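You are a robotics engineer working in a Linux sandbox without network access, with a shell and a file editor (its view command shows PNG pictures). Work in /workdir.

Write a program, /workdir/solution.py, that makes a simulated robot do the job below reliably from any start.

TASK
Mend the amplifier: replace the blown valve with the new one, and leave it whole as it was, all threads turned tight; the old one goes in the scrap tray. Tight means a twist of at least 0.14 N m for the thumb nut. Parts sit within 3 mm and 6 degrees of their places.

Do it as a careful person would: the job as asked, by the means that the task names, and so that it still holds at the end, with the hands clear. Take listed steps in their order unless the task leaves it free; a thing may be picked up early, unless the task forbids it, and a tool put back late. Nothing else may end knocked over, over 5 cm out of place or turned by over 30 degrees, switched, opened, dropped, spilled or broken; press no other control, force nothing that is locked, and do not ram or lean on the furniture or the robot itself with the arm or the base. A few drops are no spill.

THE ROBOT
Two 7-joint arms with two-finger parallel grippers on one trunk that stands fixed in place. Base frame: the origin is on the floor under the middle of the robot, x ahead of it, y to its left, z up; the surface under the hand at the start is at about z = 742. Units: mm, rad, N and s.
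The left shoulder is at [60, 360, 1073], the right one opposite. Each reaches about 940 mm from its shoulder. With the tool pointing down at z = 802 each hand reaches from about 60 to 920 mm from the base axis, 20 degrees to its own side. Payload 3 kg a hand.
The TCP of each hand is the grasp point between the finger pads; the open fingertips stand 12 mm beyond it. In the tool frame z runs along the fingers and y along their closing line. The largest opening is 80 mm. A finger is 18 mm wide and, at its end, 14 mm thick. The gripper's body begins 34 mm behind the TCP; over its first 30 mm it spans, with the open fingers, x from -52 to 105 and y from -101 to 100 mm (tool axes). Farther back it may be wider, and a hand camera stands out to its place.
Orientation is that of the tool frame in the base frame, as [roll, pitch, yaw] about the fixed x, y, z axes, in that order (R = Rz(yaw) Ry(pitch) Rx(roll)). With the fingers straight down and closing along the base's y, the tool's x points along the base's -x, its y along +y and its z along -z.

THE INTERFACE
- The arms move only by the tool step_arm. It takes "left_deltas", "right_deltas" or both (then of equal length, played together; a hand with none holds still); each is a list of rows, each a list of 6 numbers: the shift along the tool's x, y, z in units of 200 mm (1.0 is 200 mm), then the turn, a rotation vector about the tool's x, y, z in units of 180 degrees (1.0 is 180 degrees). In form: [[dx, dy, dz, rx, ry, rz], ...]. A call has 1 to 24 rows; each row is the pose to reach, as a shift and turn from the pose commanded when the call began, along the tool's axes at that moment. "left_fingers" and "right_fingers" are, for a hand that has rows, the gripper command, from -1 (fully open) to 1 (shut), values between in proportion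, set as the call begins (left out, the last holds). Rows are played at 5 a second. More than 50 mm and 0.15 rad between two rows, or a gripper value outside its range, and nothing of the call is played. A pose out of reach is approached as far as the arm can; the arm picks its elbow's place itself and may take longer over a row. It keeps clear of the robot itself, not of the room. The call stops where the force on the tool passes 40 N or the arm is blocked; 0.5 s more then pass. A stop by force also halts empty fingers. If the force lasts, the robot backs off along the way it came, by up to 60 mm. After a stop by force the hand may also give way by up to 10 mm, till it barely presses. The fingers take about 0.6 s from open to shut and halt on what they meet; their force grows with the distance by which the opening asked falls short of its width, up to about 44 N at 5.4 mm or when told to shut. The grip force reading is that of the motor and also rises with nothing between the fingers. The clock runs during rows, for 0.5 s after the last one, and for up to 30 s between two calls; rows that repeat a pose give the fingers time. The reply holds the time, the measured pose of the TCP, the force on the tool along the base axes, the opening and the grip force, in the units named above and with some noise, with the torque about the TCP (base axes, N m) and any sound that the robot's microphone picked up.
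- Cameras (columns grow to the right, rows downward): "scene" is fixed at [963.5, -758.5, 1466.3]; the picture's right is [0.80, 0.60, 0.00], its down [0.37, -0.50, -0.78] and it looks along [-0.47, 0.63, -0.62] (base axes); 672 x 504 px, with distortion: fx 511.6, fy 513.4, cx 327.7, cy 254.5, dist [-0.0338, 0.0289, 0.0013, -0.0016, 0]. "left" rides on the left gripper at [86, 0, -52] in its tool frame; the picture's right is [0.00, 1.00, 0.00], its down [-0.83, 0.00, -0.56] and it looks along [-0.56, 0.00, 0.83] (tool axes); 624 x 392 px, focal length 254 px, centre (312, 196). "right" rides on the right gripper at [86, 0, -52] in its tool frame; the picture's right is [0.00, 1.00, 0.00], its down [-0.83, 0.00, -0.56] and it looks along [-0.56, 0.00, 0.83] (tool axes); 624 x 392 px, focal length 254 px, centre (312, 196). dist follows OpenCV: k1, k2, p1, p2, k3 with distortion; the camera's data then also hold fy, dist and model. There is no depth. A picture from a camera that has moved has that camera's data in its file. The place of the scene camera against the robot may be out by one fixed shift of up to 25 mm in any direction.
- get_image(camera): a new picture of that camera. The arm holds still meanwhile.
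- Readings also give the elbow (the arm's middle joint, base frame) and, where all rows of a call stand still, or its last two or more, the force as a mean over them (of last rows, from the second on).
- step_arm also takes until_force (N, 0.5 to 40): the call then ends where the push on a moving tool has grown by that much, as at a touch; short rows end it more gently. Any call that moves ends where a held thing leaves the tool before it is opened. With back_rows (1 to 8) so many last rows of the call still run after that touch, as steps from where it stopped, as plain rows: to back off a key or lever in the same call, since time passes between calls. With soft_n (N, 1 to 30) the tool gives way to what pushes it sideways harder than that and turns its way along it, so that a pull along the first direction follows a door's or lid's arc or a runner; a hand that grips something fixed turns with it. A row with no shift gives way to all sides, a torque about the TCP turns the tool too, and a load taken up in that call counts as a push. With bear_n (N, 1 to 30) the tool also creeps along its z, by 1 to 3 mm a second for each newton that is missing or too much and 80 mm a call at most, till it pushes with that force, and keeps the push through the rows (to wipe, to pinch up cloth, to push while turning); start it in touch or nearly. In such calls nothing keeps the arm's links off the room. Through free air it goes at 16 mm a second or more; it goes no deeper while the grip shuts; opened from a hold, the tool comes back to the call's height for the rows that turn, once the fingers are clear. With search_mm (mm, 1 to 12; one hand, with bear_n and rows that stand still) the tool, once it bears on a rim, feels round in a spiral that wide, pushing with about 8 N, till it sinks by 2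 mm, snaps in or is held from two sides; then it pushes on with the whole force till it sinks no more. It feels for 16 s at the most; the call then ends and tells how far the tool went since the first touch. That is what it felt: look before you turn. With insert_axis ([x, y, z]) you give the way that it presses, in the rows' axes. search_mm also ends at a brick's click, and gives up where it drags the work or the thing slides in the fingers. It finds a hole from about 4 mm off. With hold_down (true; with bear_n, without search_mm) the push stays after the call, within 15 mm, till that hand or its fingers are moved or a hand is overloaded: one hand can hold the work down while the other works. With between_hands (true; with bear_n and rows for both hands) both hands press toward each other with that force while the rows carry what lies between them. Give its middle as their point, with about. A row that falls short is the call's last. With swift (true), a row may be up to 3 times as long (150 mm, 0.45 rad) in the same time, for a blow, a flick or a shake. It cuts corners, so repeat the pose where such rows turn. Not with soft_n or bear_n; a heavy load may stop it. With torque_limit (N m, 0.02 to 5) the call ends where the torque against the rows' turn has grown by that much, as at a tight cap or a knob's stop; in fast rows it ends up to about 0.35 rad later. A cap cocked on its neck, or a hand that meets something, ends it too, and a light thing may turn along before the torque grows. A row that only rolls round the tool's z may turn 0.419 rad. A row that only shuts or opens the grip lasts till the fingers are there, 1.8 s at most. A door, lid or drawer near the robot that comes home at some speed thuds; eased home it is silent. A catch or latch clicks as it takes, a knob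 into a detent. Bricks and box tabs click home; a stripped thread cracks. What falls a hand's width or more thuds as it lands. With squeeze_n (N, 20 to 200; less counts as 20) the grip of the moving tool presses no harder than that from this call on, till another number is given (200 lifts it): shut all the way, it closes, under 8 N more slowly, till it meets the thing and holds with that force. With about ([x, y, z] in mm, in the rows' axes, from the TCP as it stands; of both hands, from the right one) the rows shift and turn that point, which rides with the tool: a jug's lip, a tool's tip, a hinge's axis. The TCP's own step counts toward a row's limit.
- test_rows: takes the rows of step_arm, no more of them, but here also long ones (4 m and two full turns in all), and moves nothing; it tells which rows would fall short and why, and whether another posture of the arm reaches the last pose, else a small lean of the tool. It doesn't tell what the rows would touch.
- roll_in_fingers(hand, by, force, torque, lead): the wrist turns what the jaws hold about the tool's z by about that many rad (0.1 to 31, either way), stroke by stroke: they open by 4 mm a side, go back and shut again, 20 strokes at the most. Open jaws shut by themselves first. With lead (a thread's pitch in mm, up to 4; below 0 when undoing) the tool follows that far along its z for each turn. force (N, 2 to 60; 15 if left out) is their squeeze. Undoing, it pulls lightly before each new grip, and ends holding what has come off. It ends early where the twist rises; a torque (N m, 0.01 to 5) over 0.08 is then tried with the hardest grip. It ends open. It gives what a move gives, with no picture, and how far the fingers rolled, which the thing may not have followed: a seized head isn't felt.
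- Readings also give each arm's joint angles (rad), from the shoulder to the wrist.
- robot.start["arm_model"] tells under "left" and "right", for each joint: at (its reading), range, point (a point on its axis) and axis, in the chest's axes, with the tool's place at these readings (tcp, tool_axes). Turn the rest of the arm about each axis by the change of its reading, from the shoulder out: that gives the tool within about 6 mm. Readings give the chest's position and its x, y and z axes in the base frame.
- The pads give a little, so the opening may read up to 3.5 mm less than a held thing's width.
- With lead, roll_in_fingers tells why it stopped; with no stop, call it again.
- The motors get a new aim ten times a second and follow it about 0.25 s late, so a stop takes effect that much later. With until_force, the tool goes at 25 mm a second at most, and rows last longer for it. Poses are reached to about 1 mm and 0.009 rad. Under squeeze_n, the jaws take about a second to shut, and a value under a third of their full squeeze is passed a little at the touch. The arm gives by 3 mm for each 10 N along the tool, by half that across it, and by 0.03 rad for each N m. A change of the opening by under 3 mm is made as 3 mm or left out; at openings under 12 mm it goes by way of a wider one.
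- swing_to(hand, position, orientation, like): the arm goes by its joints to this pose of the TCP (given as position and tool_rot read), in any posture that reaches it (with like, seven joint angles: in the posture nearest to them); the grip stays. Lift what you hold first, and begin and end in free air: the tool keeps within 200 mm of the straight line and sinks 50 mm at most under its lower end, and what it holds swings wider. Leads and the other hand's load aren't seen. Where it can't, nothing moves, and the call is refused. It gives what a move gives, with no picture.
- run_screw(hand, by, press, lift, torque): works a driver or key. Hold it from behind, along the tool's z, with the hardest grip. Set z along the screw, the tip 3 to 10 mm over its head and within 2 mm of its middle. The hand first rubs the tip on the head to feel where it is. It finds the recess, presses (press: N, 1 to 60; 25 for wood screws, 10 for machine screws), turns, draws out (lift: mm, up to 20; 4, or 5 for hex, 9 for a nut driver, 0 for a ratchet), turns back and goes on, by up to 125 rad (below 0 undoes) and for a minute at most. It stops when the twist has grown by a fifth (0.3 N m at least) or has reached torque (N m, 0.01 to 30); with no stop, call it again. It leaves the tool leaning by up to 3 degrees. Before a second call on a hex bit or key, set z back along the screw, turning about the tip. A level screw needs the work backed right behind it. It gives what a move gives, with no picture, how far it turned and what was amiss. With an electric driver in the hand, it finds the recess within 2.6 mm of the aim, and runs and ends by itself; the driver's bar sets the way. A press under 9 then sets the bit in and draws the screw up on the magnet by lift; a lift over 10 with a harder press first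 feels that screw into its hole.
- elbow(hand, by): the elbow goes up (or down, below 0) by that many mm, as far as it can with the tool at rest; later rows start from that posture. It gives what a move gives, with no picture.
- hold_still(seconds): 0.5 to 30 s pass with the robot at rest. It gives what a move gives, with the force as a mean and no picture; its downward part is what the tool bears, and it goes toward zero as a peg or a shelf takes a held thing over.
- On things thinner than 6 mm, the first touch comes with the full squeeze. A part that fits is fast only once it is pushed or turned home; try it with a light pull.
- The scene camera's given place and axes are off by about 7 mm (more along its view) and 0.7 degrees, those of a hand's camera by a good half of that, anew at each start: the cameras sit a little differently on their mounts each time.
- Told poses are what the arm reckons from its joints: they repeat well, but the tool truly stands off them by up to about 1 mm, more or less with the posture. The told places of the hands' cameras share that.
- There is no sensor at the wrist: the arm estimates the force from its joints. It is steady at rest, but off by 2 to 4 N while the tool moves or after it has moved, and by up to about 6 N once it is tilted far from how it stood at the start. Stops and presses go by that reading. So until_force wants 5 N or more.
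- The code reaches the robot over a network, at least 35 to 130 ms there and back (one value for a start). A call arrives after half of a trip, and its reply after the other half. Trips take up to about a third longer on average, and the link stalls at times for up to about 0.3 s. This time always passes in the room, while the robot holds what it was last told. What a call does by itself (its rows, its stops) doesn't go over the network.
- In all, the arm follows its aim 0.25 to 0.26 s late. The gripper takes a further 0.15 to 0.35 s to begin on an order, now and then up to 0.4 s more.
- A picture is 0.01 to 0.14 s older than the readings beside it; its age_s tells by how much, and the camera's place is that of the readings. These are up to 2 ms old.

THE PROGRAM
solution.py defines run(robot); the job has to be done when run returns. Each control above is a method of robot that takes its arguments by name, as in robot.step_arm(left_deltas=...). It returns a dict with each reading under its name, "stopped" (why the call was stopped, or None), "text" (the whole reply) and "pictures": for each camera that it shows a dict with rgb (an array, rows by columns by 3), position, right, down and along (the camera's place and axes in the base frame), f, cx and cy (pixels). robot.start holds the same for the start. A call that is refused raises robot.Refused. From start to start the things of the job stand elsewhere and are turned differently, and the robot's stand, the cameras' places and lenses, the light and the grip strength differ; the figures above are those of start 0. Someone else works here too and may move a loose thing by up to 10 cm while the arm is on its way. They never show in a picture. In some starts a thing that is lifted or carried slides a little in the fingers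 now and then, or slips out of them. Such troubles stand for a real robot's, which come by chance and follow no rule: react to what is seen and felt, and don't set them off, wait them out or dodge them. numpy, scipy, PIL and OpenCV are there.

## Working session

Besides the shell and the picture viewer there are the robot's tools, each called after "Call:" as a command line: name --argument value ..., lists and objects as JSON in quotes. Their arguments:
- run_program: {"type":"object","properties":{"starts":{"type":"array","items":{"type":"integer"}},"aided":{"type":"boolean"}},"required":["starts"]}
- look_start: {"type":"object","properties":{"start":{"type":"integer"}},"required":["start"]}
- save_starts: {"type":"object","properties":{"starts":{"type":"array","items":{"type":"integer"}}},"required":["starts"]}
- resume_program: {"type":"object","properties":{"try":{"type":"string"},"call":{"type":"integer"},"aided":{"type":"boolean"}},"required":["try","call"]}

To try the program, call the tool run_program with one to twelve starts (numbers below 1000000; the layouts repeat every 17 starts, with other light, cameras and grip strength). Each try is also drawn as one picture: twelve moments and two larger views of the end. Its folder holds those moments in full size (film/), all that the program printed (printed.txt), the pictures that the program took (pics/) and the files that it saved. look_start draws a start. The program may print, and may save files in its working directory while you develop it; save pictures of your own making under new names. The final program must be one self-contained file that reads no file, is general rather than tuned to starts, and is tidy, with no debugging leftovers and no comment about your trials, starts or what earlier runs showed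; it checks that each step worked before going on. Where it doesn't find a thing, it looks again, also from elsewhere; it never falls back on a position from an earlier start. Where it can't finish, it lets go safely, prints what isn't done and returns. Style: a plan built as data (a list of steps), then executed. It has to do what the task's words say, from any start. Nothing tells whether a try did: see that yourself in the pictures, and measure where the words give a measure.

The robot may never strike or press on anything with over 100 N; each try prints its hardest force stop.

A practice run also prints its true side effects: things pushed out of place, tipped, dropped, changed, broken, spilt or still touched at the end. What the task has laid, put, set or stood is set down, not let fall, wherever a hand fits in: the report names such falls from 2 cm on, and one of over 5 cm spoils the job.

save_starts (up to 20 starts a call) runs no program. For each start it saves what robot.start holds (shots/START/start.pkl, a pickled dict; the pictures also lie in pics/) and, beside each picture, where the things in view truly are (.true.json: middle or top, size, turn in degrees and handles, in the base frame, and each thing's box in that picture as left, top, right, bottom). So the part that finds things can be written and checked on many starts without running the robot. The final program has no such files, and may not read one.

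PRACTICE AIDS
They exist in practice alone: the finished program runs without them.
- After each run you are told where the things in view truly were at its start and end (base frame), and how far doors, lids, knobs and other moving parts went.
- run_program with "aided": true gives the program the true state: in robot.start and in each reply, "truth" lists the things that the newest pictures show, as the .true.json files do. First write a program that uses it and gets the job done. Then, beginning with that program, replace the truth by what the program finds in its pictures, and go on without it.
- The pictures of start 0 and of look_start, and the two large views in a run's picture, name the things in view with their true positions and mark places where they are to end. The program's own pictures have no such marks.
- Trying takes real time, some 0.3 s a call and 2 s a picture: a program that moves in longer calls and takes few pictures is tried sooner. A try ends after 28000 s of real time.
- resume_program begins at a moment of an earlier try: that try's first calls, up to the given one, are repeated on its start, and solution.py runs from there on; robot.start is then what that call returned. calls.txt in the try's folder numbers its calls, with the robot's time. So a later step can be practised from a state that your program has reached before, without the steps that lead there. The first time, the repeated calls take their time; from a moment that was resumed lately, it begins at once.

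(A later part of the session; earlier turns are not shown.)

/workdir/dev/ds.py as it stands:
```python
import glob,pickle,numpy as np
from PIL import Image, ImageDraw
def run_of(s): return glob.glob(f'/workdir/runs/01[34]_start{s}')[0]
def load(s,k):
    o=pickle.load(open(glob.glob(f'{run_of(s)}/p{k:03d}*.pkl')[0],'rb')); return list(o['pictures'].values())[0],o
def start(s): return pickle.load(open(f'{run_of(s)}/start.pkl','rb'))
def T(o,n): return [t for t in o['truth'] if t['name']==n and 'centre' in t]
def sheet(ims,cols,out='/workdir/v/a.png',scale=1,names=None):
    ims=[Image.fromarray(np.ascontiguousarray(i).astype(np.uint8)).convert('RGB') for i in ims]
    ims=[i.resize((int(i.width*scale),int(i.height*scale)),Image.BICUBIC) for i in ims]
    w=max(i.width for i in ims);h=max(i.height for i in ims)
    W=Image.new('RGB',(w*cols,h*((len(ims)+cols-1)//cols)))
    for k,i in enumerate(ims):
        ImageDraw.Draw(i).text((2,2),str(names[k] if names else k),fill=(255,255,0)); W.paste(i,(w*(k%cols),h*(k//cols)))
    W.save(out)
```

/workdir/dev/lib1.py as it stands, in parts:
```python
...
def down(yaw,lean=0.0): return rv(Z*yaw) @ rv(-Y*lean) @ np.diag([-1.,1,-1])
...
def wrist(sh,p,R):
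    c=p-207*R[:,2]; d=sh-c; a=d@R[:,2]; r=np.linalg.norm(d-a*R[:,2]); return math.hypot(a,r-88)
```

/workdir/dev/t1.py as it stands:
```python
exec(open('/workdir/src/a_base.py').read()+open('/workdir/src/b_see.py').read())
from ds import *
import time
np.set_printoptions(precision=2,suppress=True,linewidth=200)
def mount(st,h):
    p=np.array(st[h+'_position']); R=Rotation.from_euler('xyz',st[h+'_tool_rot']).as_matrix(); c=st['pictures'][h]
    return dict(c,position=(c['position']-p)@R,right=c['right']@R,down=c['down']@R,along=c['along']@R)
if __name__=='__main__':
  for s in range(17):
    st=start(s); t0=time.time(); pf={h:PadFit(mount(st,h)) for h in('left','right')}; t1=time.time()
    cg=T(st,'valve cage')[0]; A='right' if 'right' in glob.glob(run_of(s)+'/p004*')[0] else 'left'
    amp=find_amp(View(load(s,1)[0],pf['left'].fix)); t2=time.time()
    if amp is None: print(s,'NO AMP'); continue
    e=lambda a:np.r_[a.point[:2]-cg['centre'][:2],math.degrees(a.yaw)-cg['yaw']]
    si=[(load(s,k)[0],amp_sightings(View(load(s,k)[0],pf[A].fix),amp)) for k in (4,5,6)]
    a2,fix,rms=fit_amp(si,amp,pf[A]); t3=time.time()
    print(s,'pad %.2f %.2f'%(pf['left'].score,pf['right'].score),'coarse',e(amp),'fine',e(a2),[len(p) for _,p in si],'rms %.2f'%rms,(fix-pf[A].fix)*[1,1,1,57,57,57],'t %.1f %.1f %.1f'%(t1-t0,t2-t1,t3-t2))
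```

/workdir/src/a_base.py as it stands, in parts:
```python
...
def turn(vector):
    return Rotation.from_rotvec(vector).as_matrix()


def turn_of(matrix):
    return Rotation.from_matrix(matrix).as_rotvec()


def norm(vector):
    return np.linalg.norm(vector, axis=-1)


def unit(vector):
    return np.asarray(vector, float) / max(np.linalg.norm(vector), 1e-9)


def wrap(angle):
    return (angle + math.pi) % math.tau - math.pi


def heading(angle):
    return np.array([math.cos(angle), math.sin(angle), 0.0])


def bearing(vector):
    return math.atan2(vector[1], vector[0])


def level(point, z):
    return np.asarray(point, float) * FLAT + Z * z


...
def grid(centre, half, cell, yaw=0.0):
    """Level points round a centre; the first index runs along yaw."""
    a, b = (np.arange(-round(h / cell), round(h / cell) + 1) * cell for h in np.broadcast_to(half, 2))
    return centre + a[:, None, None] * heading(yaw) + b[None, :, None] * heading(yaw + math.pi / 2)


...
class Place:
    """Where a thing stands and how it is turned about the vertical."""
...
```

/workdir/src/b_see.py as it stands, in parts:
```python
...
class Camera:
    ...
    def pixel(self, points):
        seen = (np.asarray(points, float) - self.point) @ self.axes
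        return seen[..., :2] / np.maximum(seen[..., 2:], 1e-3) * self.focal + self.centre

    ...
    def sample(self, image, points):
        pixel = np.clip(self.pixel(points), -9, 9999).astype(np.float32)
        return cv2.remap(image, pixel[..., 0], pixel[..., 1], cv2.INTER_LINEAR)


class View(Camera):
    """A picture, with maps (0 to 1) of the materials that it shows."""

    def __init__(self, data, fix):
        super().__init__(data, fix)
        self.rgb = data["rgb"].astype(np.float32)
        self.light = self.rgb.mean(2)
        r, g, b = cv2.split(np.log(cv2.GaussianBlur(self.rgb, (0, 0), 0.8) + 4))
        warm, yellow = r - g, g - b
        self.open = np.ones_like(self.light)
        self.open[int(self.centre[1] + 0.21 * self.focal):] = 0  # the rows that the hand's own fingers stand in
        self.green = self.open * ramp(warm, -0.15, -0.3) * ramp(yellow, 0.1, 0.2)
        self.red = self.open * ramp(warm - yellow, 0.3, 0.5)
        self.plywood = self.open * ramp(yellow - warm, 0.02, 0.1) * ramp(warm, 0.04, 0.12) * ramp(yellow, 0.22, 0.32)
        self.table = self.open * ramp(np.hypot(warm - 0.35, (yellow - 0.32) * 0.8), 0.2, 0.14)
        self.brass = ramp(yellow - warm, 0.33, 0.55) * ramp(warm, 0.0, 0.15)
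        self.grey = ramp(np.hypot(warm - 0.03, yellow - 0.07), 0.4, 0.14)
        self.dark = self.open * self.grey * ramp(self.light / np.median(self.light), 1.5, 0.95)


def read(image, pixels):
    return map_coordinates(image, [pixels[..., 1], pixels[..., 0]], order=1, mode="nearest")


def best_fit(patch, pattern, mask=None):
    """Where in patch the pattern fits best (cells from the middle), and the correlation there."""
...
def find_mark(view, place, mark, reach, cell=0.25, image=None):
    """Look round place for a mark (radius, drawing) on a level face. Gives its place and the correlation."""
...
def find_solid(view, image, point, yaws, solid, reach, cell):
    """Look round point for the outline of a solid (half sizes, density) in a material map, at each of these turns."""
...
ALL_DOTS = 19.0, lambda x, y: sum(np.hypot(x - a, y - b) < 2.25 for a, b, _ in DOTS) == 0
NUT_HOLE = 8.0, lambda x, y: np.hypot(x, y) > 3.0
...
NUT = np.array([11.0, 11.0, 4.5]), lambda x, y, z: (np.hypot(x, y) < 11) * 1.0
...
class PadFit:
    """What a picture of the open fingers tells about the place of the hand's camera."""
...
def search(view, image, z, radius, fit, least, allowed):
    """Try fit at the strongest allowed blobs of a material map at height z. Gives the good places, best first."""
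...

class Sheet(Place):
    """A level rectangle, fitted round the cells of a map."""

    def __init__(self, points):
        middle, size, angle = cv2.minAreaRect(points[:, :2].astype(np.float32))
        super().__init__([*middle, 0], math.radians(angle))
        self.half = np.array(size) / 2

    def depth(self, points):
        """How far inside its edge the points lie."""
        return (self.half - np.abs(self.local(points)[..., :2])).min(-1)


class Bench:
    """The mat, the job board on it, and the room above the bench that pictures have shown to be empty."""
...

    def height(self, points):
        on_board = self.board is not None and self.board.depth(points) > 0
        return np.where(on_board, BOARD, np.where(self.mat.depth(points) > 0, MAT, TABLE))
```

View /workdir/v/a.png

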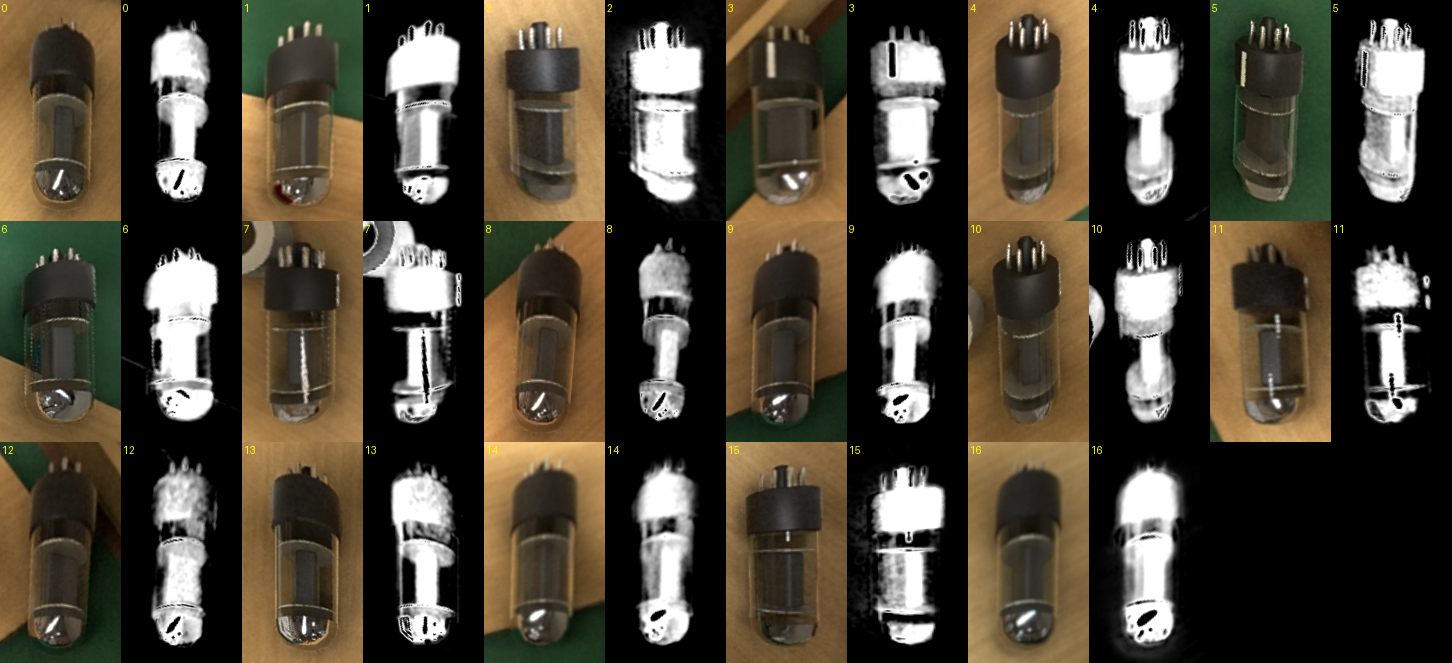

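```bash
cd /workdir/dev; cat > c2.py <<'E'
from t1 import *
rows=[]
for s in range(17):
    st=start(s); pf={h:PadFit(mount(st,h)) for h in('left','right')}
    V=[View(load(s,k)[0],pf['right' if k in(0,3) else 'left'].fix) for k in range(4)]; b=Bench(V)
    for h,k in(('right',0),('left',2)):
        def ch(a): q=np.log(np.median(a.reshape(-1,3),0)+4); return [q[0]-q[1],q[1]-q[2]]
        m=View(mount(st,h),pf[h].fix)
        P=np.array([[x,sg*y,z] for sg in(1,-1) for x in (-4,0,4) for y,z in((55,-8),(56,-10),(57,-12))],float)
        pad=np.array([[7.1,sg*y,z] for sg in(1,-1) for y in (45,47,49) for z in(0,3,6)],float)
        v=V[k]
        rows.append(ch(m.sample(cv2.blur(m.rgb,(3,3)),P[None]))+ch(m.sample(cv2.blur(m.rgb,(3,3)),pad[None]))+ch(v.rgb[v.green>.9])+ch(v.sample(v.rgb,grid(level(b.board.point,750),80,3))[v.sample(v.plywood,grid(level(b.board.point,750),80,3))>.3] if h=='right' or s in(0,1,2,3,4,5,6,8,10,15,16) else np.full((1,3),np.nan)))
a=np.array(rows); a=a[np.isfinite(a).all(1)]; print(len(a),a.mean(0),a.std(0))
for i in (0,1):
    print('finger',np.corrcoef(a[:,i],a[:,4+i])[0,1].round(2),np.corrcoef(a[:,i],a[:,6+i])[0,1].round(2),'pad',np.corrcoef(a[:,2+i],a[:,4+i])[0,1].round(2),'mat-board',np.corrcoef(a[:,6+i],a[:,4+i])[0,1].round(2),'resid',(a[:,i]-a[:,6+i]).std().round(3),(a[:,4+i]-a[:,6+i]).std().round(3))
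E
python3 c2.py 2>&1 | tail -4
```

```text
28 [ 0.07  0.14  0.11  0.17 -0.48  0.37  0.23  0.45] [0.03 0.04 0.05 0.06 0.04 0.04 0.03 0.04]
finger 0.75 0.8 pad 0.66 mat-board 0.89 resid 0.021 0.017
finger 0.61 0.5 pad 0.7 mat-board 0.93 resid 0.042 0.016
```

```bash
cd /workdir; cat dev/e5.py 2>/dev/null | head -40; for r in 008_start6 005_start6; do echo == $r; cut -c1-210 runs/$r/printed.txt | tail -32; done
```

```text
def run(robot):
    g=Rig(robot); a=g.left
    n=np.array([902.,234,902]); az=a.azim(n); lean=math.radians(22); half=math.radians(45)
    def T():
        a.pic(); print('      ',min(g.T('thumb nut'),key=lambda t:np.linalg.norm(np.array(t[0])-a.p)))
    a.move(n+Z*15,down(az+half,lean)); a.say(); T()
    a.move(n,step=2,until_force=6); a.say(); T()
    a.move(a.p-Z*1.5); a.say()
    for k in range(32):
        if k: a.grip(0,squeeze_n=25)
        p=a.p; dz=0.25 if k<24 else 0
        if k<21:
            a.play([(p-Z*t*dz,down(az+half-2*half*t,lean)) for t in np.arange(1,13)/12]); print(k,a.get('wrist_torque')[2],a.pose()[0],a.get('force'))
        else:
            tz=[]
            for j in range(6):
                a.play([(p-Z*t*dz,down(az+half-2*half*t,lean)) for t in np.arange(2*j+1,2*j+3)/12]); tz.append(a.get('wrist_torque')[2])
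            print(k,tz,a.pose()[0],a.get('force'),np.degrees(rvec(a.pose()[1]@a.R.T)).round(1)); T()
        if k in(0,1,4): T()
        p=a.p
        a.grip(34)
        a.move(p,down(az+half,lean))
    T(); print(g.T('valve amplifier'))
== 008_start6
([765.0, 223.0, 893.0], -82.0, 0)
stroke -1.5 30 26.2 {} T 0.05 0.08 0.08 0.06 turned 86 ([765.0, 223.0, 894.0], 3.0, 0) 
0.05 clock: 31.1 | wrist_torque: [-0.02, -0.07, 0.03] | grip_width: 34.5 | fingers rolled: 1.222 | strokes: 3 | stopped: the twist at the wrist rose to the torque asked for ([765.0, 223.0, 893.0], -76.0, 0)
0.1 clock: 46.3 | wrist_torque: [-0.07, 0.13, 0.06] | grip_width: 33.8 | fingers rolled: 0.209 | strokes: 2 | stopped: the twist at the wrist rose to the torque asked for ([765.0, 223.0, 893.0], -97.0, 0)
0.14 clock: 59.9 | wrist_torque: [-0.08, 0.16, 0.02] | grip_width: 33.5 | fingers rolled: 0.209 | strokes: 2 | stopped: the twist at the wrist rose to the torque asked for ([765.0, 223.0, 893.0], -100.0, 0)
0.2 clock: 87.1 | wrist_torque: [-0.01, 0.05, -0.02] | grip_width: 34.2 | fingers rolled: 2.007 | strokes: 4 ([765.0, 223.0, 893.0], -102.0, 0)
stroke -1.5 44 39.2 {} T -0.07 -0.02 -0.03 -0.06 turned 86 ([765.0, 223.0, 894.0], -15.0, 0) 
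stroke 1.0 20 18.4 {} T -0.07 -0.02 0.02 0.0 turned -57 ([765.0, 223.0, 893.0], -73.0, 0) 
stroke 1.0 20 19.3 {} T -0.03 0.07 0.02 -0.06 turned -57 ([765.0, 223.0, 893.0], -103.0, 0) 
stroke 1.0 20 18.7 {} T -0.09 0.15 0.12 0.07 turned -57 ([765.0, 223.0, 893.0], -104.0, 0) 
stroke 1.0 30 26.7 {} T -0.03 0.1 0.05 -0.03 turned -57 ([765.0, 223.0, 893.0], -107.0, 0) 
stroke 1.0 30 26.4 {} T -0.09 0.16 0.03 -0.08 turned -57 ([765.0, 223.0, 893.0], -107.0, 0) 
stroke 1.0 200 39.4 {} T 0.07 -0.04 -0.13 -0.23 turned -57 ([765.0, 223.0, 893.0], -115.0, 0) 
stroke 1.0 200 39.1 {} T -0.11 0.31 0.25 0.15 turned -57 ([765.0, 223.0, 893.0], -115.0, 0) 
stroke 1.0 200 39.1 {} T -0.08 0.2 0.05 0.02 turned -57 ([765.0, 223.0, 893.0], -116.0, 0) 
stroke -1.5 200 39.0 {} T 0.0 -0.07 -0.11 -0.09 turned 86 ([765.0, 223.0, 894.0], -46.0, 0) 
stroke -0.5 200 38.8 {} T -0.02 -0.02 -0.02 -0.04 turned 29 ([765.0, 223.0, 894.0], -18.0, 0) 
stroke 1.5 200 38.7 {'torque_limit': 0.1} T 0.15 0.06 -0.02 -0.02 turned -86 ([765.0, 223.0, 893.0], -95.0, 0) 
stroke 1.5 200 38.7 {'torque_limit': 0.1} T 0.06 -0.22 -0.2 -0.19 turned 0 ([765.0, 223.0, 893.0], -92.0, 0) stopped in row 2 (left hand): the torque grew by the amount asked; the commanded pose is now the mea
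stroke 1.5 200 38.9 {'torque_limit': 0.15} T -0.2 0.09 0.07 0.12 turned -3 ([765.0, 223.0, 893.0], -88.0, 0) stopped in row 2 (left hand): the torque grew by the amount asked; the commanded pose is now the mea
stroke 1.5 200 39.3 {'torque_limit': 0.2} T -0.04 0.1 0.17 0.19 turned -18 ([765.0, 223.0, 893.0], -98.0, 0) stopped in row 4 (left hand): the torque grew by the amount asked; the commanded pose is now the mea
stroke 1.5 200 39.3 {'torque_limit': 0.3} T -0.01 -0.04 0.08 0.04 turned -29 ([765.0, 223.0, 893.0], -108.0, 0) stopped in row 6 (left hand): the torque grew by the amount asked; the commanded pose is now the m
0.3 clock: 235.3 | wrist_torque: [-0.13, 0.22, -0.08] | grip_width: 34.2 | fingers rolled: 2.007 | strokes: 2 ([765.0, 223.0, 893.0], -108.0, 0)
0.5 clock: 247.6 | wrist_torque: [-0.04, 0.15, -0.21] | grip_width: 34.2 | fingers rolled: 2.007 | strokes: 2 ([765.0, 223.0, 893.0], -109.0, 0)
1.0 clock: 259.8 | wrist_torque: [0.14, -0.19, -0.09] | grip_width: 34.5 | fingers rolled: 2.007 | strokes: 2 ([765.0, 223.0, 893.0], -109.0, 0)
== 005_start6
   3 1 -0.1 -1.248 21.0 18.7 None []
   3 2 -0.1 -1.248 21.0 18.7 None []
   3 3 -0.1 -1.248 21.0 18.6 None []
   3 4 -0.11 -1.248 21.0 18.9 None []
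   3 5 -0.11 -1.248 21.0 19.0 None []
   3 6 -0.11 -1.248 21.0 18.6 None []
   3 7 -0.11 -1.248 21.0 18.7 None []
   3 8 -0.12 -1.248 21.0 18.8 None []
   3 9 -0.11 -1.248 21.0 18.5 None []
     ([765.0, 223.0, 896.0], 65.0, 0)
   4 0 -0.1 -1.248 21.0 18.7 None []
   4 1 -0.1 -1.248 21.0 18.3 None []
   4 2 -0.11 -1.248 21.0 18.3 None []
   4 3 -0.11 -1.248 21.0 18.2 None []
   4 4 -0.11 -1.248 21.0 18.7 None []
   4 5 -0.11 -1.248 21.0 18.9 None []
   4 6 -0.11 -1.248 21.0 17.9 None []
   4 7 -0.12 -1.248 21.0 18.7 None []
   4 8 -0.11 -1.248 21.0 18.1 None []
   4 9 -0.12 -1.248 21.0 17.8 None []
     ([765.0, 223.0, 896.0], 65.0, 0)
   5 0 -0.03 -1.248 21.0 18.7 None []
   5 1 -0.03 -1.248 21.0 18.7 None []
   5 2 -0.03 -1.25 21.0 18.4 None []
   5 3 -0.03 -1.25 21.0 18.3 None []
   5 4 -0.04 -1.25 21.0 18.8 None []
   5 5 -0.04 -1.25 21.0 18.4 None []
   5 6 -0.04 -1.25 21.0 18.6 None []
   5 7 -0.04 -1.25 21.0 18.6 None []
   5 8 -0.04 -1.25 21.0 18.9 None []
   5 9 -0.04 -1.25 21.0 18.4 None []
     ([765.0, 223.0, 896.0], 65.0, 0)
```

```bash
cd /workdir; tail -32 runs/010_start6/solution.py; cut -c1-150 runs/010_start6/printed.txt | sed 's/stopped in row.*//; s/ dr \[[^]]*\]//; s/ T \[[^]]*\]//' | head -60
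```

```text
    def azim(s,p): return math.atan2(p[1]-s.sh[1],p[0]-s.sh[0])
    def move(s,p,R=None,step=40,astep=0.14,hold=0,**k):
        p=np.asarray(p,float); R=s.R if R is None else R
        ax=np.cross(s.R[:,2],R[:,2]); sw=ax/max(np.linalg.norm(ax),1e-9)*math.atan2(np.linalg.norm(ax),s.R[:,2]@R[:,2])
        tw=rvec((rv(sw)@s.R).T@R)[2]
        q=s.get('joint angles')[6]+s.side*(-tw-(s.azim(p)-s.azim(s.p)))
        if abs(tw)>1.0:
            k2=round((q+0.785)/(2*math.pi)); tw+=s.side*k2*2*math.pi
        n=max(1,math.ceil(np.linalg.norm(p-s.p)/step),math.ceil(math.hypot(np.linalg.norm(sw),tw)/astep))
        poses=[(s.p+(p-s.p)*t,rv(sw*t)@s.R@rv(Z*tw*t)) for t in np.arange(1,n+1)/n]
        return s.play(poses+[poses[-1]]*hold,**k)
    def grip(s,width,**k): return s.play([(s.p,s.R)],width=width,**k)
    def swing(s,p,R,like=None):
        a=dict(hand=s.h,position=[float(x) for x in p],orientation=[float(x) for x in Rot.from_matrix(R).as_euler('xyz')])
        if like is not None: a['like']=[float(x) for x in like]
        o=s.rig.call('swing_to',**a); s.p,s.R=np.array(p,float),R
        if o['stopped']: s.sync()
        return o
    def pic(s,tag=''): return s.rig.pic(s.h,tag)
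def truth(o,name):
    return [x for x in o['truth'] if x['name']==name]
def wrist(sh,p,R):
    c=p-207*R[:,2]; d=sh-c; a=d@R[:,2]; r=np.linalg.norm(d-a*R[:,2]); return math.hypot(a,r-88)
def run(robot):
    g=Rig(robot); a=g.left
    yaw=math.radians(8); c=np.array([772.,162,0])
    for dx,dy,da in [(0,0,0),(1,0,0),(0,2,0),(-2,0,0),(3,0,0),(0,0,5),(0,0,-10),(0,0,15),(0,0,25)]:
        p=c+[dx,dy,890]; R=down(yaw+math.radians(da))
        a.move(p,R,step=5); a.move(p-Z*30,step=2,until_force=7); z1=a.pose()[0].copy(); f1=a.get('force')
        a.move(a.p-Z*30,step=2,until_force=22); a.pic()
        print((dx,dy,da),z1,f1,'->',a.pose()[0],a.get('force'),a.p[2].round(1),g.T('blown valve'),g.T('valve amplifier'))
        a.move(p,step=4)
   SOUND heard: snap
(0, 0, 0) [771.8 161.9 875.8] [-1.2, 0.1, 2.4] -> [774.4 161.7 865. ] [3.5, 0.0, 1.2] 865.0 [([775.0, 161.0, 842.0], -83.0, 2)] [([760.0, 212.0, 817.0
   SOUND heard: pop
   SOUND heard: snap
(1, 0, 0) [772.5 161.6 875.8] [-1.1, 0.0, 1.9] -> [775.2 161.9 864.9] [2.8, -1.4, 0.7] 864.9 [([776.0, 161.0, 842.0], -83.0, 3)] [([760.0, 212.0, 817.
   SOUND heard: pop
   SOUND heard: snap
(0, 2, 0) [772.9 162.7 870. ] [0.7, 0.7, 1.7] -> [774.2 162.3 863.9] [3.6, -1.9, 1.1] 863.9 [([775.0, 162.0, 842.0], -83.0, 2)] [([760.0, 212.0, 817.0
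   SOUND heard: pop
   SOUND heard: snap
(-2, 0, 0) [770.8 161.9 869.8] [0.8, 0.2, 0.7] -> [772.4 161.3 863.2] [4.5, 0.7, 0.4] 863.2 [([774.0, 161.0, 842.0], -84.0, 0)] [([760.0, 212.0, 817.0
   SOUND heard: pop
(3, 0, 0) [776.  161.5 876.3] [0.0, -1.2, 1.6] -> [776.3 161.  876. ] [-0.6, -0.1, 2.8] 876.0 [([778.0, 161.0, 855.0], -84.0, 0)] [([760.0, 212.0, 817
   SOUND heard: snap
(0, 0, 5) [772.4 161.  868.9] [0.1, 0.3, 0.9] -> [774.4 161.4 862.9] [2.2, -0.5, 2.2] 862.9 [([775.0, 161.0, 842.0], -79.0, 2)] [([760.0, 212.0, 817.0
   SOUND heard: pop
   SOUND heard: snap
(0, 0, -10) [772.1 161.8 873.6] [0.3, 0.0, 3.2] -> [774.1 161.3 862.4] [3.3, -0.6, 2.0] 862.4 [([775.0, 161.0, 842.0], -94.0, 2)] [([760.0, 212.0, 817
   SOUND heard: pop
   SOUND heard: snap
(0, 0, 15) [771.6 161.2 872.9] [-0.5, 1.0, 1.7] -> [773.1 161.4 862.2] [2.5, -0.6, -4.7] 862.2 [([774.0, 161.0, 842.0], -70.0, 0)] [([760.0, 212.0, 81
   SOUND heard: pop
(0, 0, 25) [771.9 161.3 872.3] [-1.1, -0.4, 1.8] -> [773.9 161.9 869.5] [1.3, 2.2, 2.5] 869.5 [([775.0, 162.0, 849.0], -61.0, 1)] [([760.0, 212.0, 817
```

```bash
cd /workdir; cat dev/ik.py; python3 -c "
import pickle,numpy as np
st=pickle.load(open('shots/0/start.pkl','rb')); print([k for k in st]); m=st['arm_model']['right']; print(m if not isinstance(m,dict) else {k:(v if k!='joints' else v[:2]+v[6:]) for k,v in m.items()})
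P=[pickle.load(open(f'shots/{s}/start.pkl','rb')) for s in list(range(18))+[33,34,50]]
for k in ('left_position','right_position','chest position'): a=np.array([p[k] for p in P]); print(k,a.min(0),a.max(0))
"; tail -32 dev/e9.py | cut -c1-200
```

```text
import pickle,sys
sys.path.insert(0,'/workdir/dev')
from lib1 import *
M=pickle.load(open('/workdir/shots/0/start.pkl','rb'))['arm_model']
def fk(h,q):
    m=M[h]; R=np.eye(3); t=np.array([0,0,1073.]); P=[];A=[]
    for i in range(7):
        p=np.array(m['point'][i]); a=unit(m['axis'][i]); P.append(R@p+t); A.append(R@a)
        r=rv(a*(q[i]-m['at'][i])); t=t+R@(p-r@p); R=R@r
    return R@np.array(m['tcp'])+t, R@np.array(m['tool_axes']).T, np.array(P),np.array(A)
def ik(h,p,R,q,qn=None):
    q=np.array(q,float); lo,hi=np.array(M[h]['range']).T
    for it in range(300):
        pc,Rc,P,A=fk(h,q); e=np.r_[(p-pc)/300,rvec(R@Rc.T)]
        J=np.vstack([np.cross(A,pc-P).T/300,A.T]); Ji=J.T@np.linalg.inv(J@J.T+1e-4*np.eye(6))
        dq=Ji@e
        if qn is not None and it<200: dq+=0.1*(np.eye(7)-Ji@J)@((np.array(qn)-q)*np.array([1,1,1,1,1,1,0]))
        q=q+dq/max(1,np.abs(dq).max()/0.2)
    return q,np.linalg.norm(e),P
if __name__=='__main__':
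    qn=[0.2,0,0.1,2.0,0,1.2,0]
    for H in ([470,0,1020],[520,0,1000],[450,0,950]):
      H=np.array(H,float); print(H)
      for nm,h,p,R in [('Lax up','left',H+Y*22,np.array([Z,-X,-Y]).T),('Lax camfront','left',H+Y*22,np.array([X,Z,-Y]).T),('Lax camback','left',H+Y*22,np.array([-X,-Z,-Y]).T),('Lax down','left',H+Y*22,np.array([-Z,X,-Y]).T),('Rax up','right',H-Y*22,np.array([Z,X,Y]).T),('Rside','right',H-Y*20,down(math.pi/2))]:
        q,e,P=ik(h,p,R,[0.2,0,0.1,2,0,1.2,-0.5],qn); print('  ',nm,q,round(e,4),'elbow',P[3].round(),'wrist',P[5].round())
['stopped', 'text', 'clock', 'left_position', 'left_tool_rot', 'left_force', 'left_wrist_torque', 'left_grip_width', 'left_finger_force', 'left_joint angles', 'left_elbow', 'right_position', 'right_tool_rot', 'right_force', 'right_wrist_torque', 'right_grip_width', 'right_finger_force', 'right_joint angles', 'right_elbow', 'chest position', 'chest axes', 'pictures', 'arm_model']
{'at': [0.11414, -0.27524, 0.09146, 2.31884, 0.02635, 1.09816, 0.19059], 'range': [[-2.86234, 2.86234], [-1.72788, 1.72788], [-2.86234, 2.86234], [0.10472, 3.03687], [-2.86234, 2.86234], [-0.57596, 3.12414], [-3.64774, 2.07694]], 'point': [[60.0, -360.0, 0.0], [60.0, -360.0, 0.0], [-25.3, -369.8, 304.1], [52.3, -353.3, 326.4], [424.5, -279.6, 224.7], [424.5, -279.6, 224.7], [510.8, -263.1, 117.6]], 'axis': [[0.0, 0.0, 1.0], [-0.1138, 0.9935, 0.0], [-0.2701, -0.0309, 0.9623], [-0.2007, 0.9793, -0.0248], [0.874, 0.1675, -0.4561], [-0.1889, 0.982, -0.0014], [-0.0007, -0.0015, -1.0]], 'slides': [False, False, False, False, False, False, False], 'tcp': [510.7, -263.3, 17.6], 'tool_axes': [[-1.0, 0.0004, 0.0007], [0.0004, 1.0, -0.0015], [-0.0007, -0.0015, -1.0]]}
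left_position [ 291.2  -13.5 1082.2] [ 610.2  710.5 1183.6]
right_position [ 393.9 -449.8 1086.4] [ 660.4  -56.  1189.3]
chest position [-3.0000e-01 -2.0000e-01  1.0728e+03] [2.0000e-01 2.0000e-01 1.0731e+03]
H=np.array([500,0,1030.]); QA=[.07,.27,.24,2.32,1.8,1.36,-1.04]; QS=[.38,.15,.26,2.07,-.05,.92,-.9]
def axial(a,roll=0): return np.array([-X,-Z*a.side,-Y*a.side]).T@rv(Z*roll)
def run(robot):
    g=Rig(robot); L=g.left; R=g.right
    def T(n): print('   ',n,g.T(n))
    L.move(L.p*[1,1,0]+Z*1030); L.move([560,200,1060])
    L.swing(H+Y*24,axial(L),QA); L.say('Lswing'); print(L.get('joint angles')); L.pic('old'); T('blown valve')
    R.grip(50); R.swing(H-Y*20+Z*70,down(math.pi/2),QS); R.say('Rswing'); print(R.get('joint angles')); R.pic('old'); g.pic('scene')
    R.move(H-Y*20,step=12,until_force=8); R.say(); R.pic('old')
    R.grip(0,squeeze_n=30); R.say('Rgrip'); L.say(); L.grip(50); R.say(); L.move(L.p+Y*70); R.pic('oldheld'); T('blown valve')
    L.move(L.p+Y*150)
    t=truth(robot.start,'scrap tray'); tp=np.array([514,-182,750.]); ty=math.radians(-24+180)
    Rt=down(ty-math.pi); c=tp+Rt[:,0]*20
    R.move(c+Z*200,Rt); R.pic('tray'); R.move(c+Z*40); R.move(c,step=3,until_force=6); R.say('tray'); R.grip(42); R.move(c+Z*120); R.pic('tray'); T('blown valve')
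    v=np.array([582,-348,762.]); 
    R.move(v+Z*150,down(0),width=80); R.pic('new'); print(truth(g.last,'new valve'))
    R.move(v+Z*80,down(math.radians(77+90))); R.pic('new')
```

```bash
cd /workdir; sed -n '/^def run/,$p' runs/009_start6/solution.py | head -28 | cut -c1-190; cut -c1-170 runs/009_start6/printed.txt | sed -n '1,24p'; python3 -c "
import sys; sys.path.insert(0,'dev')
from lib1 import *
sh=np.array([60,360,1073.]); n=np.array([902.,234,896.5]); az=math.atan2(-126,842)
print(wrist(sh,n+Z*5.5,down(az+.785,math.radians(22))))
for l in (14,16,18,20):
  print(l,[round(wrist(sh,n+Z*7-7*down(az+math.radians(h),math.radians(l))[:,2],down(az+math.radians(h),math.radians(l))),1) for h in (0,30,35,40,45)])
"
```

```text
def run(robot):
    g=Rig(robot); a=g.left
    nuts=sorted([np.array(t['centre']) for t in truth(robot.start,'thumb nut')],key=lambda p:-p[1])
    c=np.array(truth(robot.start,'valve cage')[0]['centre']); yaw=math.radians(truth(robot.start,'valve cage')[0]['yaw'])+math.pi/2
    g.right.move([400,-420,1100],down(0))
    half=math.radians(75)
    for n,spot in zip(nuts,([620,-90],[620,-140])):
        n=n.copy(); n[2]=902; az=a.azim(n)-0.5
        a.move(n+Z*60,down(az-half),width=34); a.move(n,step=10)
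        for k in range(20):
            a.grip(0,squeeze_n=25); p=a.p; dz=2*half/(2*math.pi)
            a.play([(p+Z*t*dz,down(az-half+2*half*t)) for t in np.arange(1,9)/8]); p=a.p
            if k>10:
                z=a.pose()[0][2]; a.move(p+Z*3,hold=1); print(k,a.pose()[0][2]-z)
                if a.pose()[0][2]-z>1.5: break
                a.move(p)
            a.grip(34); a.play([(p,down(az+half-2*half*t)) for t in np.arange(1,9)/8])
        a.move(a.p+Z*15,step=5); a.pic('nutheld')
        a.move(a.p*[1,1,0]+Z*980,down(az)); a.move(spot+[980]); a.pic('park'); a.move(spot+[775]); a.pic('park')
        a.move(spot+[745],step=3,until_force=6); a.say('set'); a.grip(40); a.move(spot+[800]); a.pic('parked'); print(g.T('thumb nut')); a.move(spot+[980])
    c[2]=893
    a.move(c+Z*90,down(yaw),width=66); a.pic('cage')
    a.move(c+Z*50,down(yaw-math.pi/2)); a.move(c,step=10); a.say(); a.grip(0,squeeze_n=30); a.say('cage'); a.pic('cagegrip')
    a.move(c+Z*20,step=4); a.say(); a.pic('cageup'); a.move(c+Z*110,step=15); a.say(); a.pic('cageup'); print(g.T('valve cage'))
    a.move([420,-220,1003]); a.move([420,-220,850]); a.move([420,-220,820],step=3,until_force=6); a.say('set'); a.grip(70); a.move([420,-220,900]); a.pic('cageparked'); print(g.T('valve cage
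    c[2]=866
    a.move(c+Z*100,down(yaw),width=50); a.pic('valve')
    a.move(c+Z*40); a.pic('valve'); a.move(c,step=10); a.say(); a.pic('valve')
11 0.0
12 0.0
13 0.0
14 3.2000000000000455
set t 129.2 l [621.  -89.8 757.2] d [0. 0. 0.] dr [0. 0. 0.] F [0.9, -0.1, 2.6] T [0.13, 0.26, 0.09] w 20.5 20.5 stopped in row 8 (left hand): the force on the tool chang
[([620.0, -90.0, 748.0], -146.0, 0), ([782.0, 100.0, 893.0], -82.0, 0)]
11 0.0
12 0.0
13 0.0
14 2.7999999999999545
set t 261.1 l [ 619.5 -140.4  757.2] d [0. 0. 0.] dr [0. 0. 0.] F [1.1, 0.1, 2.8] T [-0.01, 0.09, 0.12] w 20.5 21.1 stopped in row 9 (left hand): the force on the tool ch
[([620.0, -90.0, 748.0], -146.0, 0), ([619.0, -141.0, 748.0], -155.0, 0)]
 t 272.2 l [773.4 160.6 893.2] d [-0.6 -0.4  0.2] dr [0.3 0.2 0.1] F [-0.1, -0.2, 3.3] T [0.11, -0.05, 0.3] w 65.5 0.0 
cage t 273.9 l [773.4 160.6 893.4] d [-0.6 -0.4  0.4] dr [0.3 0.1 0.1] F [0.0, -0.2, 3.3] T [0.11, -0.04, 0.31] w 45.5 26.8 
 t 275.6 l [773.2 160.8 914. ] d [-0.8 -0.2  1. ] dr [0.3 0.1 0.1] F [0.3, -0.4, 1.8] T [0.1, 0.18, -0.08] w 45.5 27.7 
 t 277.5 l [ 773.4  160.7 1003.8] d [-0.6 -0.3  0.8] dr [0.3 0.2 0.1] F [1.1, -0.7, 1.3] T [0.12, 0.11, -0.18] w 45.5 27.0 
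[([773.0, 161.0, 966.0], -82.0, 0)]
set t 284.6 l [ 420.4 -220.3  835.4] d [0. 0. 0.] dr [0. 0. 0.] F [-1.3, 0.3, 2.0] T [0.04, 0.12, 0.17] w 45.5 27.3 stopped in row 7 (left hand): the force on the tool ch
[([420.0, -219.0, 798.0], -83.0, 0)]
 t 294.4 l [771.7 162.9 865.2] d [-2.3  1.9 -0.8] dr [-0.2  0.1  0.4] F [-0.9, 0.6, 2.1] T [-0.01, -0.09, -0.03] w 49.5 0.0 
valve t 296.2 l [771.8 161.9 865.2] d [-2.2  0.9 -0.8] dr [-0.2  0.1  0.4] F [1.1, -0.5, 2.4] T [-0.29, -0.05, 0.0] w 28.5 26.4 
 t 297.5 l [771.6 161.9 865.3] d [-2.4  0.9 -3.7] dr [-0.2  0.1  0.4] F [2.9, -1.0, -2.3] T [-0.31, -0.12, 0.0] w 28.5 26.8 
[([773.0, 162.0, 842.0], -82.0, 1)] [([760.0, 212.0, 817.0], -82.0, 0)]
 t 298.8 l [771.8 161.9 865.3] d [-2.2  0.9 -6.7] dr [-0.1  0.4  0.4] F [1.4, -1.2, -6.2] T [-0.33, 0.0, 0.07] w 28.5 26.7 
713.1390049163725
14 [714.4, 721.1, 723.5, 726.2, 729.2]
16 [707.9, 715.4, 718.1, 721.2, 724.5]
18 [701.6, 709.9, 712.9, 716.3, 720.0]
20 [695.5, 704.6, 707.9, 711.5, 715.7]
```

```bash
cd /workdir; python3 - <<'E'
s=open('src/b_see.py').read()
s=s.replace('''    """A picture, with maps (0 to 1) of the materials that it shows."""

    def __init__(self, data, fix):
        super().__init__(data, fix)
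        self.rgb = data["rgb"].astype(np.float32)''','''    """A picture, with maps (0 to 1) of the materials that it shows. gain takes out the camera's colour cast."""

    def __init__(self, data, fix, gain=1.0):
        super().__init__(data, fix)
        self.rgb = (data["rgb"] * gain).astype(np.float32)''')
s=s.replace('''

def read(image''','''
    def balance(self):
        """The gain that gives the green mat its usual colour."""
        mat = self.rgb[self.green > 0.9]
        if len(mat) < 3000:
            return 1.0
        r, g, b = np.median(mat, 0) + 4
        return np.clip([math.exp(-0.48) * g / r, 1.0, math.exp(-0.37) * g / b], 0.85, 1.18)


def read(image''',1)
i=s.index('class Sheet(')
s=s[:i]+'''def fit_nut(view, point):
    outline, score = find_solid(view, view.brass, point - Z * 4.5, [0.0], NUT, 15, 1.0)
    if score < 0.5:
        return outline, 0.0
    return find_mark(view, Place(outline.point + Z * 4.5), NUT_HOLE, 5, image=view.rgb[..., 0].copy())


def fit_cage(view, point):
    """The cage's top near point, turned along its strap one way or the other."""
    tries = [find_mark(view, Place(point, yaw), ALL_DOTS, 30, 0.5) for yaw in np.radians(np.arange(0, 45, 5))]
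    top, score = max(tries, key=lambda item: item[1])
    arm = np.array([[x, y, STRAP - CAGE_TOP] for x in (-54, -46, -38, 38, 46, 54) for y in (-5, 0, 5)])
    beside = np.array([[x, y, STRAP - CAGE_TOP] for x in (-66, -54, 54, 66) for y in (-14, 14)])
    grey = cv2.GaussianBlur(view.grey, (0, 0), 1.5)
    turned = [Place(top.point, top.yaw + k * math.pi / 4 + more)
              for k in range(4) for more in np.radians(np.arange(-5, 5.1, 0.5))]
    return max(turned, key=lambda place: read(grey, view.pixel(place(arm))).mean()
               - read(grey, view.pixel(place(beside))).mean()), score


class Landmarks:
    """Patches of the amplifier's deck from one picture, by which later pictures tell how far it has moved."""

    SPOTS = np.array([KEY_MARK, [80, -62, CHASSIS], [12, -70, CHASSIS], [-28, -70, CHASSIS], [-70, -70, CHASSIS],
                      [-125, -55, CHASSIS], [-180, -62, CHASSIS]])
    HALF, CELL = 13, 0.5

    def __init__(self, view, amp):
        self.patches = [view.sample(view.light, grid(amp(spot), self.HALF, self.CELL, amp.yaw)) for spot in self.SPOTS]

    def follow(self, view, amp, reach=9):
        """The amplifier's place now, or None if it is not near amp."""
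        pairs = []
        for spot, patch in zip(self.SPOTS, self.patches):
            area = view.sample(view.light, grid(amp(spot), self.HALF + reach, self.CELL, amp.yaw))
            shift, score = best_fit(area, patch)
            if score > 0.8:
                pairs.append((spot, amp(spot + shift * self.CELL)))
        if len(pairs) < 3:
            return None
        spots, seen = np.moveaxis(np.array(pairs), 1, 0)
        fit = least_squares(lambda x: (Place([x[0], x[1], 0], x[2])(spots) - seen)[:, :2].ravel(),
                            np.r_[amp.point[:2], amp.yaw], loss="cauchy", f_scale=0.3, x_scale="jac")
        return Place([*fit.x[:2], 0], fit.x[2]) if np.median(np.abs(fit.fun)) < 0.5 else None


class Stripe:
    """The white stripe on the base of a valve whose spigot is near tip and whose top lies along axis."""

    def __init__(self, view, tip, axis):
        towards = view.point - tip - axis * ((view.point - tip) @ axis)
        front, across = unit(towards), np.cross(axis, unit(towards))
        image = np.log(cv2.GaussianBlur(view.light, (0, 0), 0.6) + 10)

        def skin(angle, along, aside, radius=BASE_RADIUS):
            out = np.cos(angle)[..., None] * front + np.sin(angle)[..., None] * across
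            return read(image, view.pixel(tip + axis * along[..., None] + across * aside[..., None] + radius * out))

        edge = math.acos(BASE_RADIUS / norm(towards))
        asides = np.arange(-5, 5.01, 0.1)
        aside, along, angle = np.meshgrid(asides, np.arange(18.0, 30.1), [-edge, edge], indexing="ij")
        step = skin(angle, along, aside, BASE_RADIUS + 0.8) - skin(angle, along, aside, BASE_RADIUS - 0.8)
        outline = np.median(step, 1).sum(1)
        self.aside, self.outline = asides[outline.argmax()], outline.max()

        angles, alongs = np.radians(np.arange(-88, 89.0)), np.arange(4, 44.1, 0.5)
        angle, along = np.meshgrid(angles, alongs, indexing="ij")
        flat = skin(angle, along, np.array(self.aside))
        ridge = flat[32:-0 or None][:0] if False else flat[16:-16] - np.maximum(flat[:-32], flat[32:])
        ridge = cv2.blur(ridge, (1, 7))
        line = np.sort(np.lib.stride_tricks.sliding_window_view(ridge, 27, axis=1), axis=2)[..., :20].mean(2)
        i, j = np.unravel_index(line.argmax(), line.shape)
        self.score = float(line[i, j])
        near = slice(max(i - 8, 0), i + 9)
        weight = np.maximum(line[near, j] - self.score / 2, 1e-9)
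        self.angle = float(angles[16:-16][near] @ weight / weight.sum())
        self.direction = math.cos(self.angle) * front + math.sin(self.angle) * across
        weight = np.maximum(line[i] - self.score * 0.7, 1e-9)
        self.along = float(alongs[13:-13] @ weight / weight.sum()) - (BASE_FROM + BASE_TO) / 2
        self.offset = across * self.aside


'''.replace("flat[32:-0 or None][:0] if False else ","")+s[i:]
i=s.index('    def height(self, points):')
s=s[:i]+'''    def height(self, points):
        on_board = self.board is not None and self.board.depth(points) > 0
        return np.where(on_board, BOARD, np.where(self.mat.depth(points) > 0, MAT, TABLE))

    def room(self):
        """For each cell: how far it is to the edge of its own bare surface, and to anything that is not bare surface."""
        height = self.height(self.points)
        bare = [self.seen(material, z) & (height == z)
                for material, z in (("table", TABLE), ("green", MAT), ("plywood", BOARD))]
        whole = cv2.morphologyEx(np.any(bare, 0).astype(np.uint8), cv2.MORPH_CLOSE, np.ones((5, 5), np.uint8))
        reach = [cv2.distanceTransform(np.pad(mask.astype(np.uint8), 1), cv2.DIST_L2, 5)[1:-1, 1:-1] * self.CELL
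                 for mask in bare + [whole]]
        return np.max(reach[:3], 0), reach[3]

    def empty(self, points):
        """Whether bare surface shows behind each point, or it is higher than the low things on the mat."""
        points = np.asarray(points, float)
        seen = [view.sample(np.max([view.green, view.plywood, view.table], 0), points.reshape(1, -1, 3))
                for view in self.views]
        bare = (np.max(seen, 0).reshape(points.shape[:-1]) > 0.5) & (points[..., 2] > self.height(points) + 5)
        return bare | ((self.mat.depth(points) > -10) & (points[..., 2] > BOARD + 2 * BASE_RADIUS + 3))

    def valve_axis(self, place):
        """The spigot's tip and the direction to the top, for a valve that rests on the surfaces under place."""
        along = np.arange(BASE_FROM, VALVE_LENGTH - GLASS_RADIUS)
        least = (self.height(place(np.outer(along - VALVE_LENGTH / 2, X)))
                 + np.where(along <= BASE_TO, BASE_RADIUS, GLASS_RADIUS))
        balance, slopes = 42.0, np.linspace(-0.3, 0.3, 61)
        rests = (least - slopes[:, None] * (along - balance)).max(1)
        axis = unit(heading(place.yaw) + Z * slopes[rests.argmin()])
        return level(place((balance - VALVE_LENGTH / 2) * X), rests.min()) - axis * balance, axis


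'''
open('src/b_see.py','w').write(s)
E
cat > src/c_arm.py <<'E'
# ---------------------------------------------------------------------------------------------------- the arms

CLEAR = 1000.0  # at this height of the TCP, whatever it carries passes over the amplifier
LEAFLETS = 700.0  # beyond this x, tall things stand beside the amplifier
DOWN_POSTURE = [0.1, -0.1, 0.1, 2.2, 0.0, 1.1]
LEVEL_POSTURE = [0.07, 0.27, 0.24, 2.32, 1.8, 1.36, -1.04]


class Dropped(Trouble):
    """What the hand held has left it."""


class Blocked(Trouble):
    """The hand met something on its way."""


class Arm:
    """One arm with its gripper and camera. point and axes are the pose that it was last told to take."""

    def __init__(self, robot, name):
        start, model = robot.start, robot.start["arm_model"][name]
        self.robot, self.name, self.side = robot, name, 1 if name == "left" else -1
        self.reply = start
        self.point, self.axes = self.measured()
        self.shoulder = np.array(start["chest position"]) + np.array(model["point"][1]) @ np.array(start["chest axes"])
        self.roll_range = model["range"][6]
        self.held = None
        self.gain = 1.0
        self.pads = self.fit_pads(start["pictures"][name])
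        self.fix = self.pads.fix

    def reading(self, name):
        return self.reply[f"{self.name}_{name}"]

    def measured(self):
        return np.array(self.reading("position"), float), Rotation.from_euler("xyz", self.reading("tool_rot")).as_matrix()

    def heard(self, sound):
        return any("heard" in line and sound in line for line in self.reply["text"].splitlines())

    def fit_pads(self, picture):
        point, axes = self.measured()
        turned = {key: np.asarray(picture[key]) @ axes for key in ("right", "down", "along")}
        return PadFit(dict(picture, position=(picture["position"] - point) @ axes, **turned))

    def look(self):
        self.rest()
        return View(self.robot.get_image(camera=self.name)["pictures"][self.name], self.fix, self.gain)

    def rest(self, seconds=0.6):
        self.reply = self.robot.hold_still(seconds=seconds)

    # -- what the arm can reach

    def azimuth(self, point):
        return bearing(point - self.shoulder)

    def reaches(self, point, axes, margin=4.0):
        """Whether the wrist, 207 mm behind the TCP and 88 mm aside, comes within the arm's length of the shoulder."""
        way = self.shoulder - point + 207 * axes[:, 2]
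        along = way @ axes[:, 2]
        return math.hypot(along, norm(way - along * axes[:, 2]) - 88) <= 719.4 - margin

    def drawn_in(self, point, axes):
        while not self.reaches(point, axes):
            point = point - heading(self.azimuth(point))
        return point

    def roll_room(self, point, yaw):
        """How far the last joint is from its nearer stop with the fingers down at this yaw."""
        low, high = self.roll_range
        return (high - low) / 2 - abs(wrap(self.side * (yaw - self.azimuth(point)) - (low + high) / 2))

    # -- moves

    def play(self, poses, opening=None, **options):
        """Go through the poses. Gives True if a touch that was asked for ended the move."""
        for first in range(0, len(poses), 24):
            part = poses[first:first + 24]
            rows = [np.r_[(point - self.point) @ self.axes / 200, turn_of(self.axes.T @ axes) / math.pi].tolist()
                    for point, axes in part]
            if opening is not None:
                options[f"{self.name}_fingers"] = 1 - opening / 40
            self.reply = self.robot.step_arm(**{f"{self.name}_deltas": rows}, **options)
            stopped = self.reply["stopped"]
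            touched = bool(stopped) and "row's line" in stopped
            if touched:
                point, axes = part[min(int(re.search(r"row (\d+)", stopped).group(1)), len(part)) - 1]
                way = point - self.point
                share = np.clip((self.measured()[0] - self.point) @ way / max(way @ way, 1e-9), 0, 1)
                self.point, self.axes = self.point + way * share, self.axes @ turn(turn_of(self.axes.T @ axes) * share)
            else:
                self.point, self.axes = self.measured() if stopped else part[-1]
            self.check_hold()
            if touched or (stopped and "until_force" in options):
                return True
            if stopped:
                raise Blocked(f"the {self.name} hand was {stopped}")
        return False

    def check_hold(self):
        if self.held is not None and self.reading("grip_width") < self.held - 6:
            self.held = None
            raise Dropped(f"the {self.name} hand lost what it held")

    def move(self, point, axes=None, pace=40.0, **options):
        """Go in a straight line, pace mm a row, rolling the way that the last joint allows."""
        axes = self.axes if axes is None else axes
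        normal = np.cross(self.axes[:, 2], axes[:, 2])
        tilt = unit(normal) * math.atan2(norm(normal), self.axes[:, 2] @ axes[:, 2])
        roll = turn_of((turn(tilt) @ self.axes).T @ axes)[2]
        if abs(roll) > 0.5:
            joint = self.reading("joint angles")[6] - self.side * (roll + self.azimuth(point) - self.azimuth(self.point))
            roll += self.side * math.tau * round((joint - np.mean(self.roll_range)) / math.tau)
        only_rolls = norm(point - self.point) < 1 and norm(tilt) < 1e-3
        count = math.ceil(max(1e-6, norm(point - self.point) / pace,
                              math.hypot(norm(tilt), roll) / (0.33 if only_rolls else 0.13)))
        shares = np.arange(1, count + 1) / count
        return self.play([(self.point + (point - self.point) * t, turn(tilt * t) @ self.axes @ turn(Z * roll * t))
                          for t in shares], **options)

    def shift(self, way, pace=10.0, **options):
        return self.move(self.point + way, pace=pace, **options)

    def feel(self, way, force=6.0):
        """Shift slowly until something pushes back. Gives whether it did."""
        return self.shift(way, pace=max(2.0, norm(way) / 24), until_force=force)

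    def trim(self, point):
        """Take out what the arm falls short of point by, in free air."""
        for _ in range(3):
            self.rest()
            off = point - self.measured()[0]
            if norm(off * FLAT) < 0.35 or norm(off) > 5:
                return
            self.shift(off)

    def travel(self, point, axes):
        """Rise, cross the bench and come down, with the fingers pointing down all the way."""
        pace = 30.0 if self.held else 45.0
        if norm((point - self.point) * FLAT) > 150 or turn_of(self.axes.T @ axes) @ turn_of(self.axes.T @ axes) > 0.1:
            high = max(CLEAR, point[2], self.point[2])
            start, end = self.drawn_in(level(self.point, high), self.axes), self.drawn_in(level(point, high), axes)
            stops = [start]
            if abs(start[1] - end[1]) > 150:
                stops += [stop - X * (stop[0] - LEAFLETS) for stop in (start, end) if stop[0] > LEAFLETS + 30]
            for stop in stops:
                if norm(stop - self.point) > 1:
                    self.move(stop, pace=pace)
            self.move(end, axes, pace)
        self.move(point, axes, pace)

    def swing(self, point, axes, posture):
        self.reply = self.robot.swing_to(hand=self.name, position=point.tolist(), like=[float(q) for q in posture],
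                                         orientation=Rotation.from_matrix(axes).as_euler("xyz").tolist())
        self.point, self.axes = self.measured() if self.reply["stopped"] else (point, axes)
        self.check_hold()
        if self.reply["stopped"]:
            raise Blocked(f"the {self.name} hand was {self.reply['stopped']}")

    def swing_down(self, point, yaw):
        middle = np.mean(self.roll_range)
        self.swing(point, down(yaw), DOWN_POSTURE + [middle + wrap(self.side * (yaw - self.azimuth(point)) - middle)])

    def withdraw(self):
        """Go to the arm's own side, high up and out of the other arm's way."""
        home = np.array([380.0, 470.0 * self.side, 1100.0])
        if self.axes[2, 2] > -0.7:
            self.swing_down(home, 0.0)
        else:
            self.travel(home, down(0.0))

    # -- the gripper

    def open(self, opening):
        self.held = None
        self.play([(self.point, self.axes)], opening)

    def grip(self, width, force):
        """Shut the fingers. Gives whether they hold something of about this width."""
        self.play([(self.point, self.axes)], 0, squeeze_n=force)
        self.held = width if width - 3.5 < self.reading("grip_width") < width + 1.5 else None
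        return self.held is not None


E
```

```text
(no output)
```

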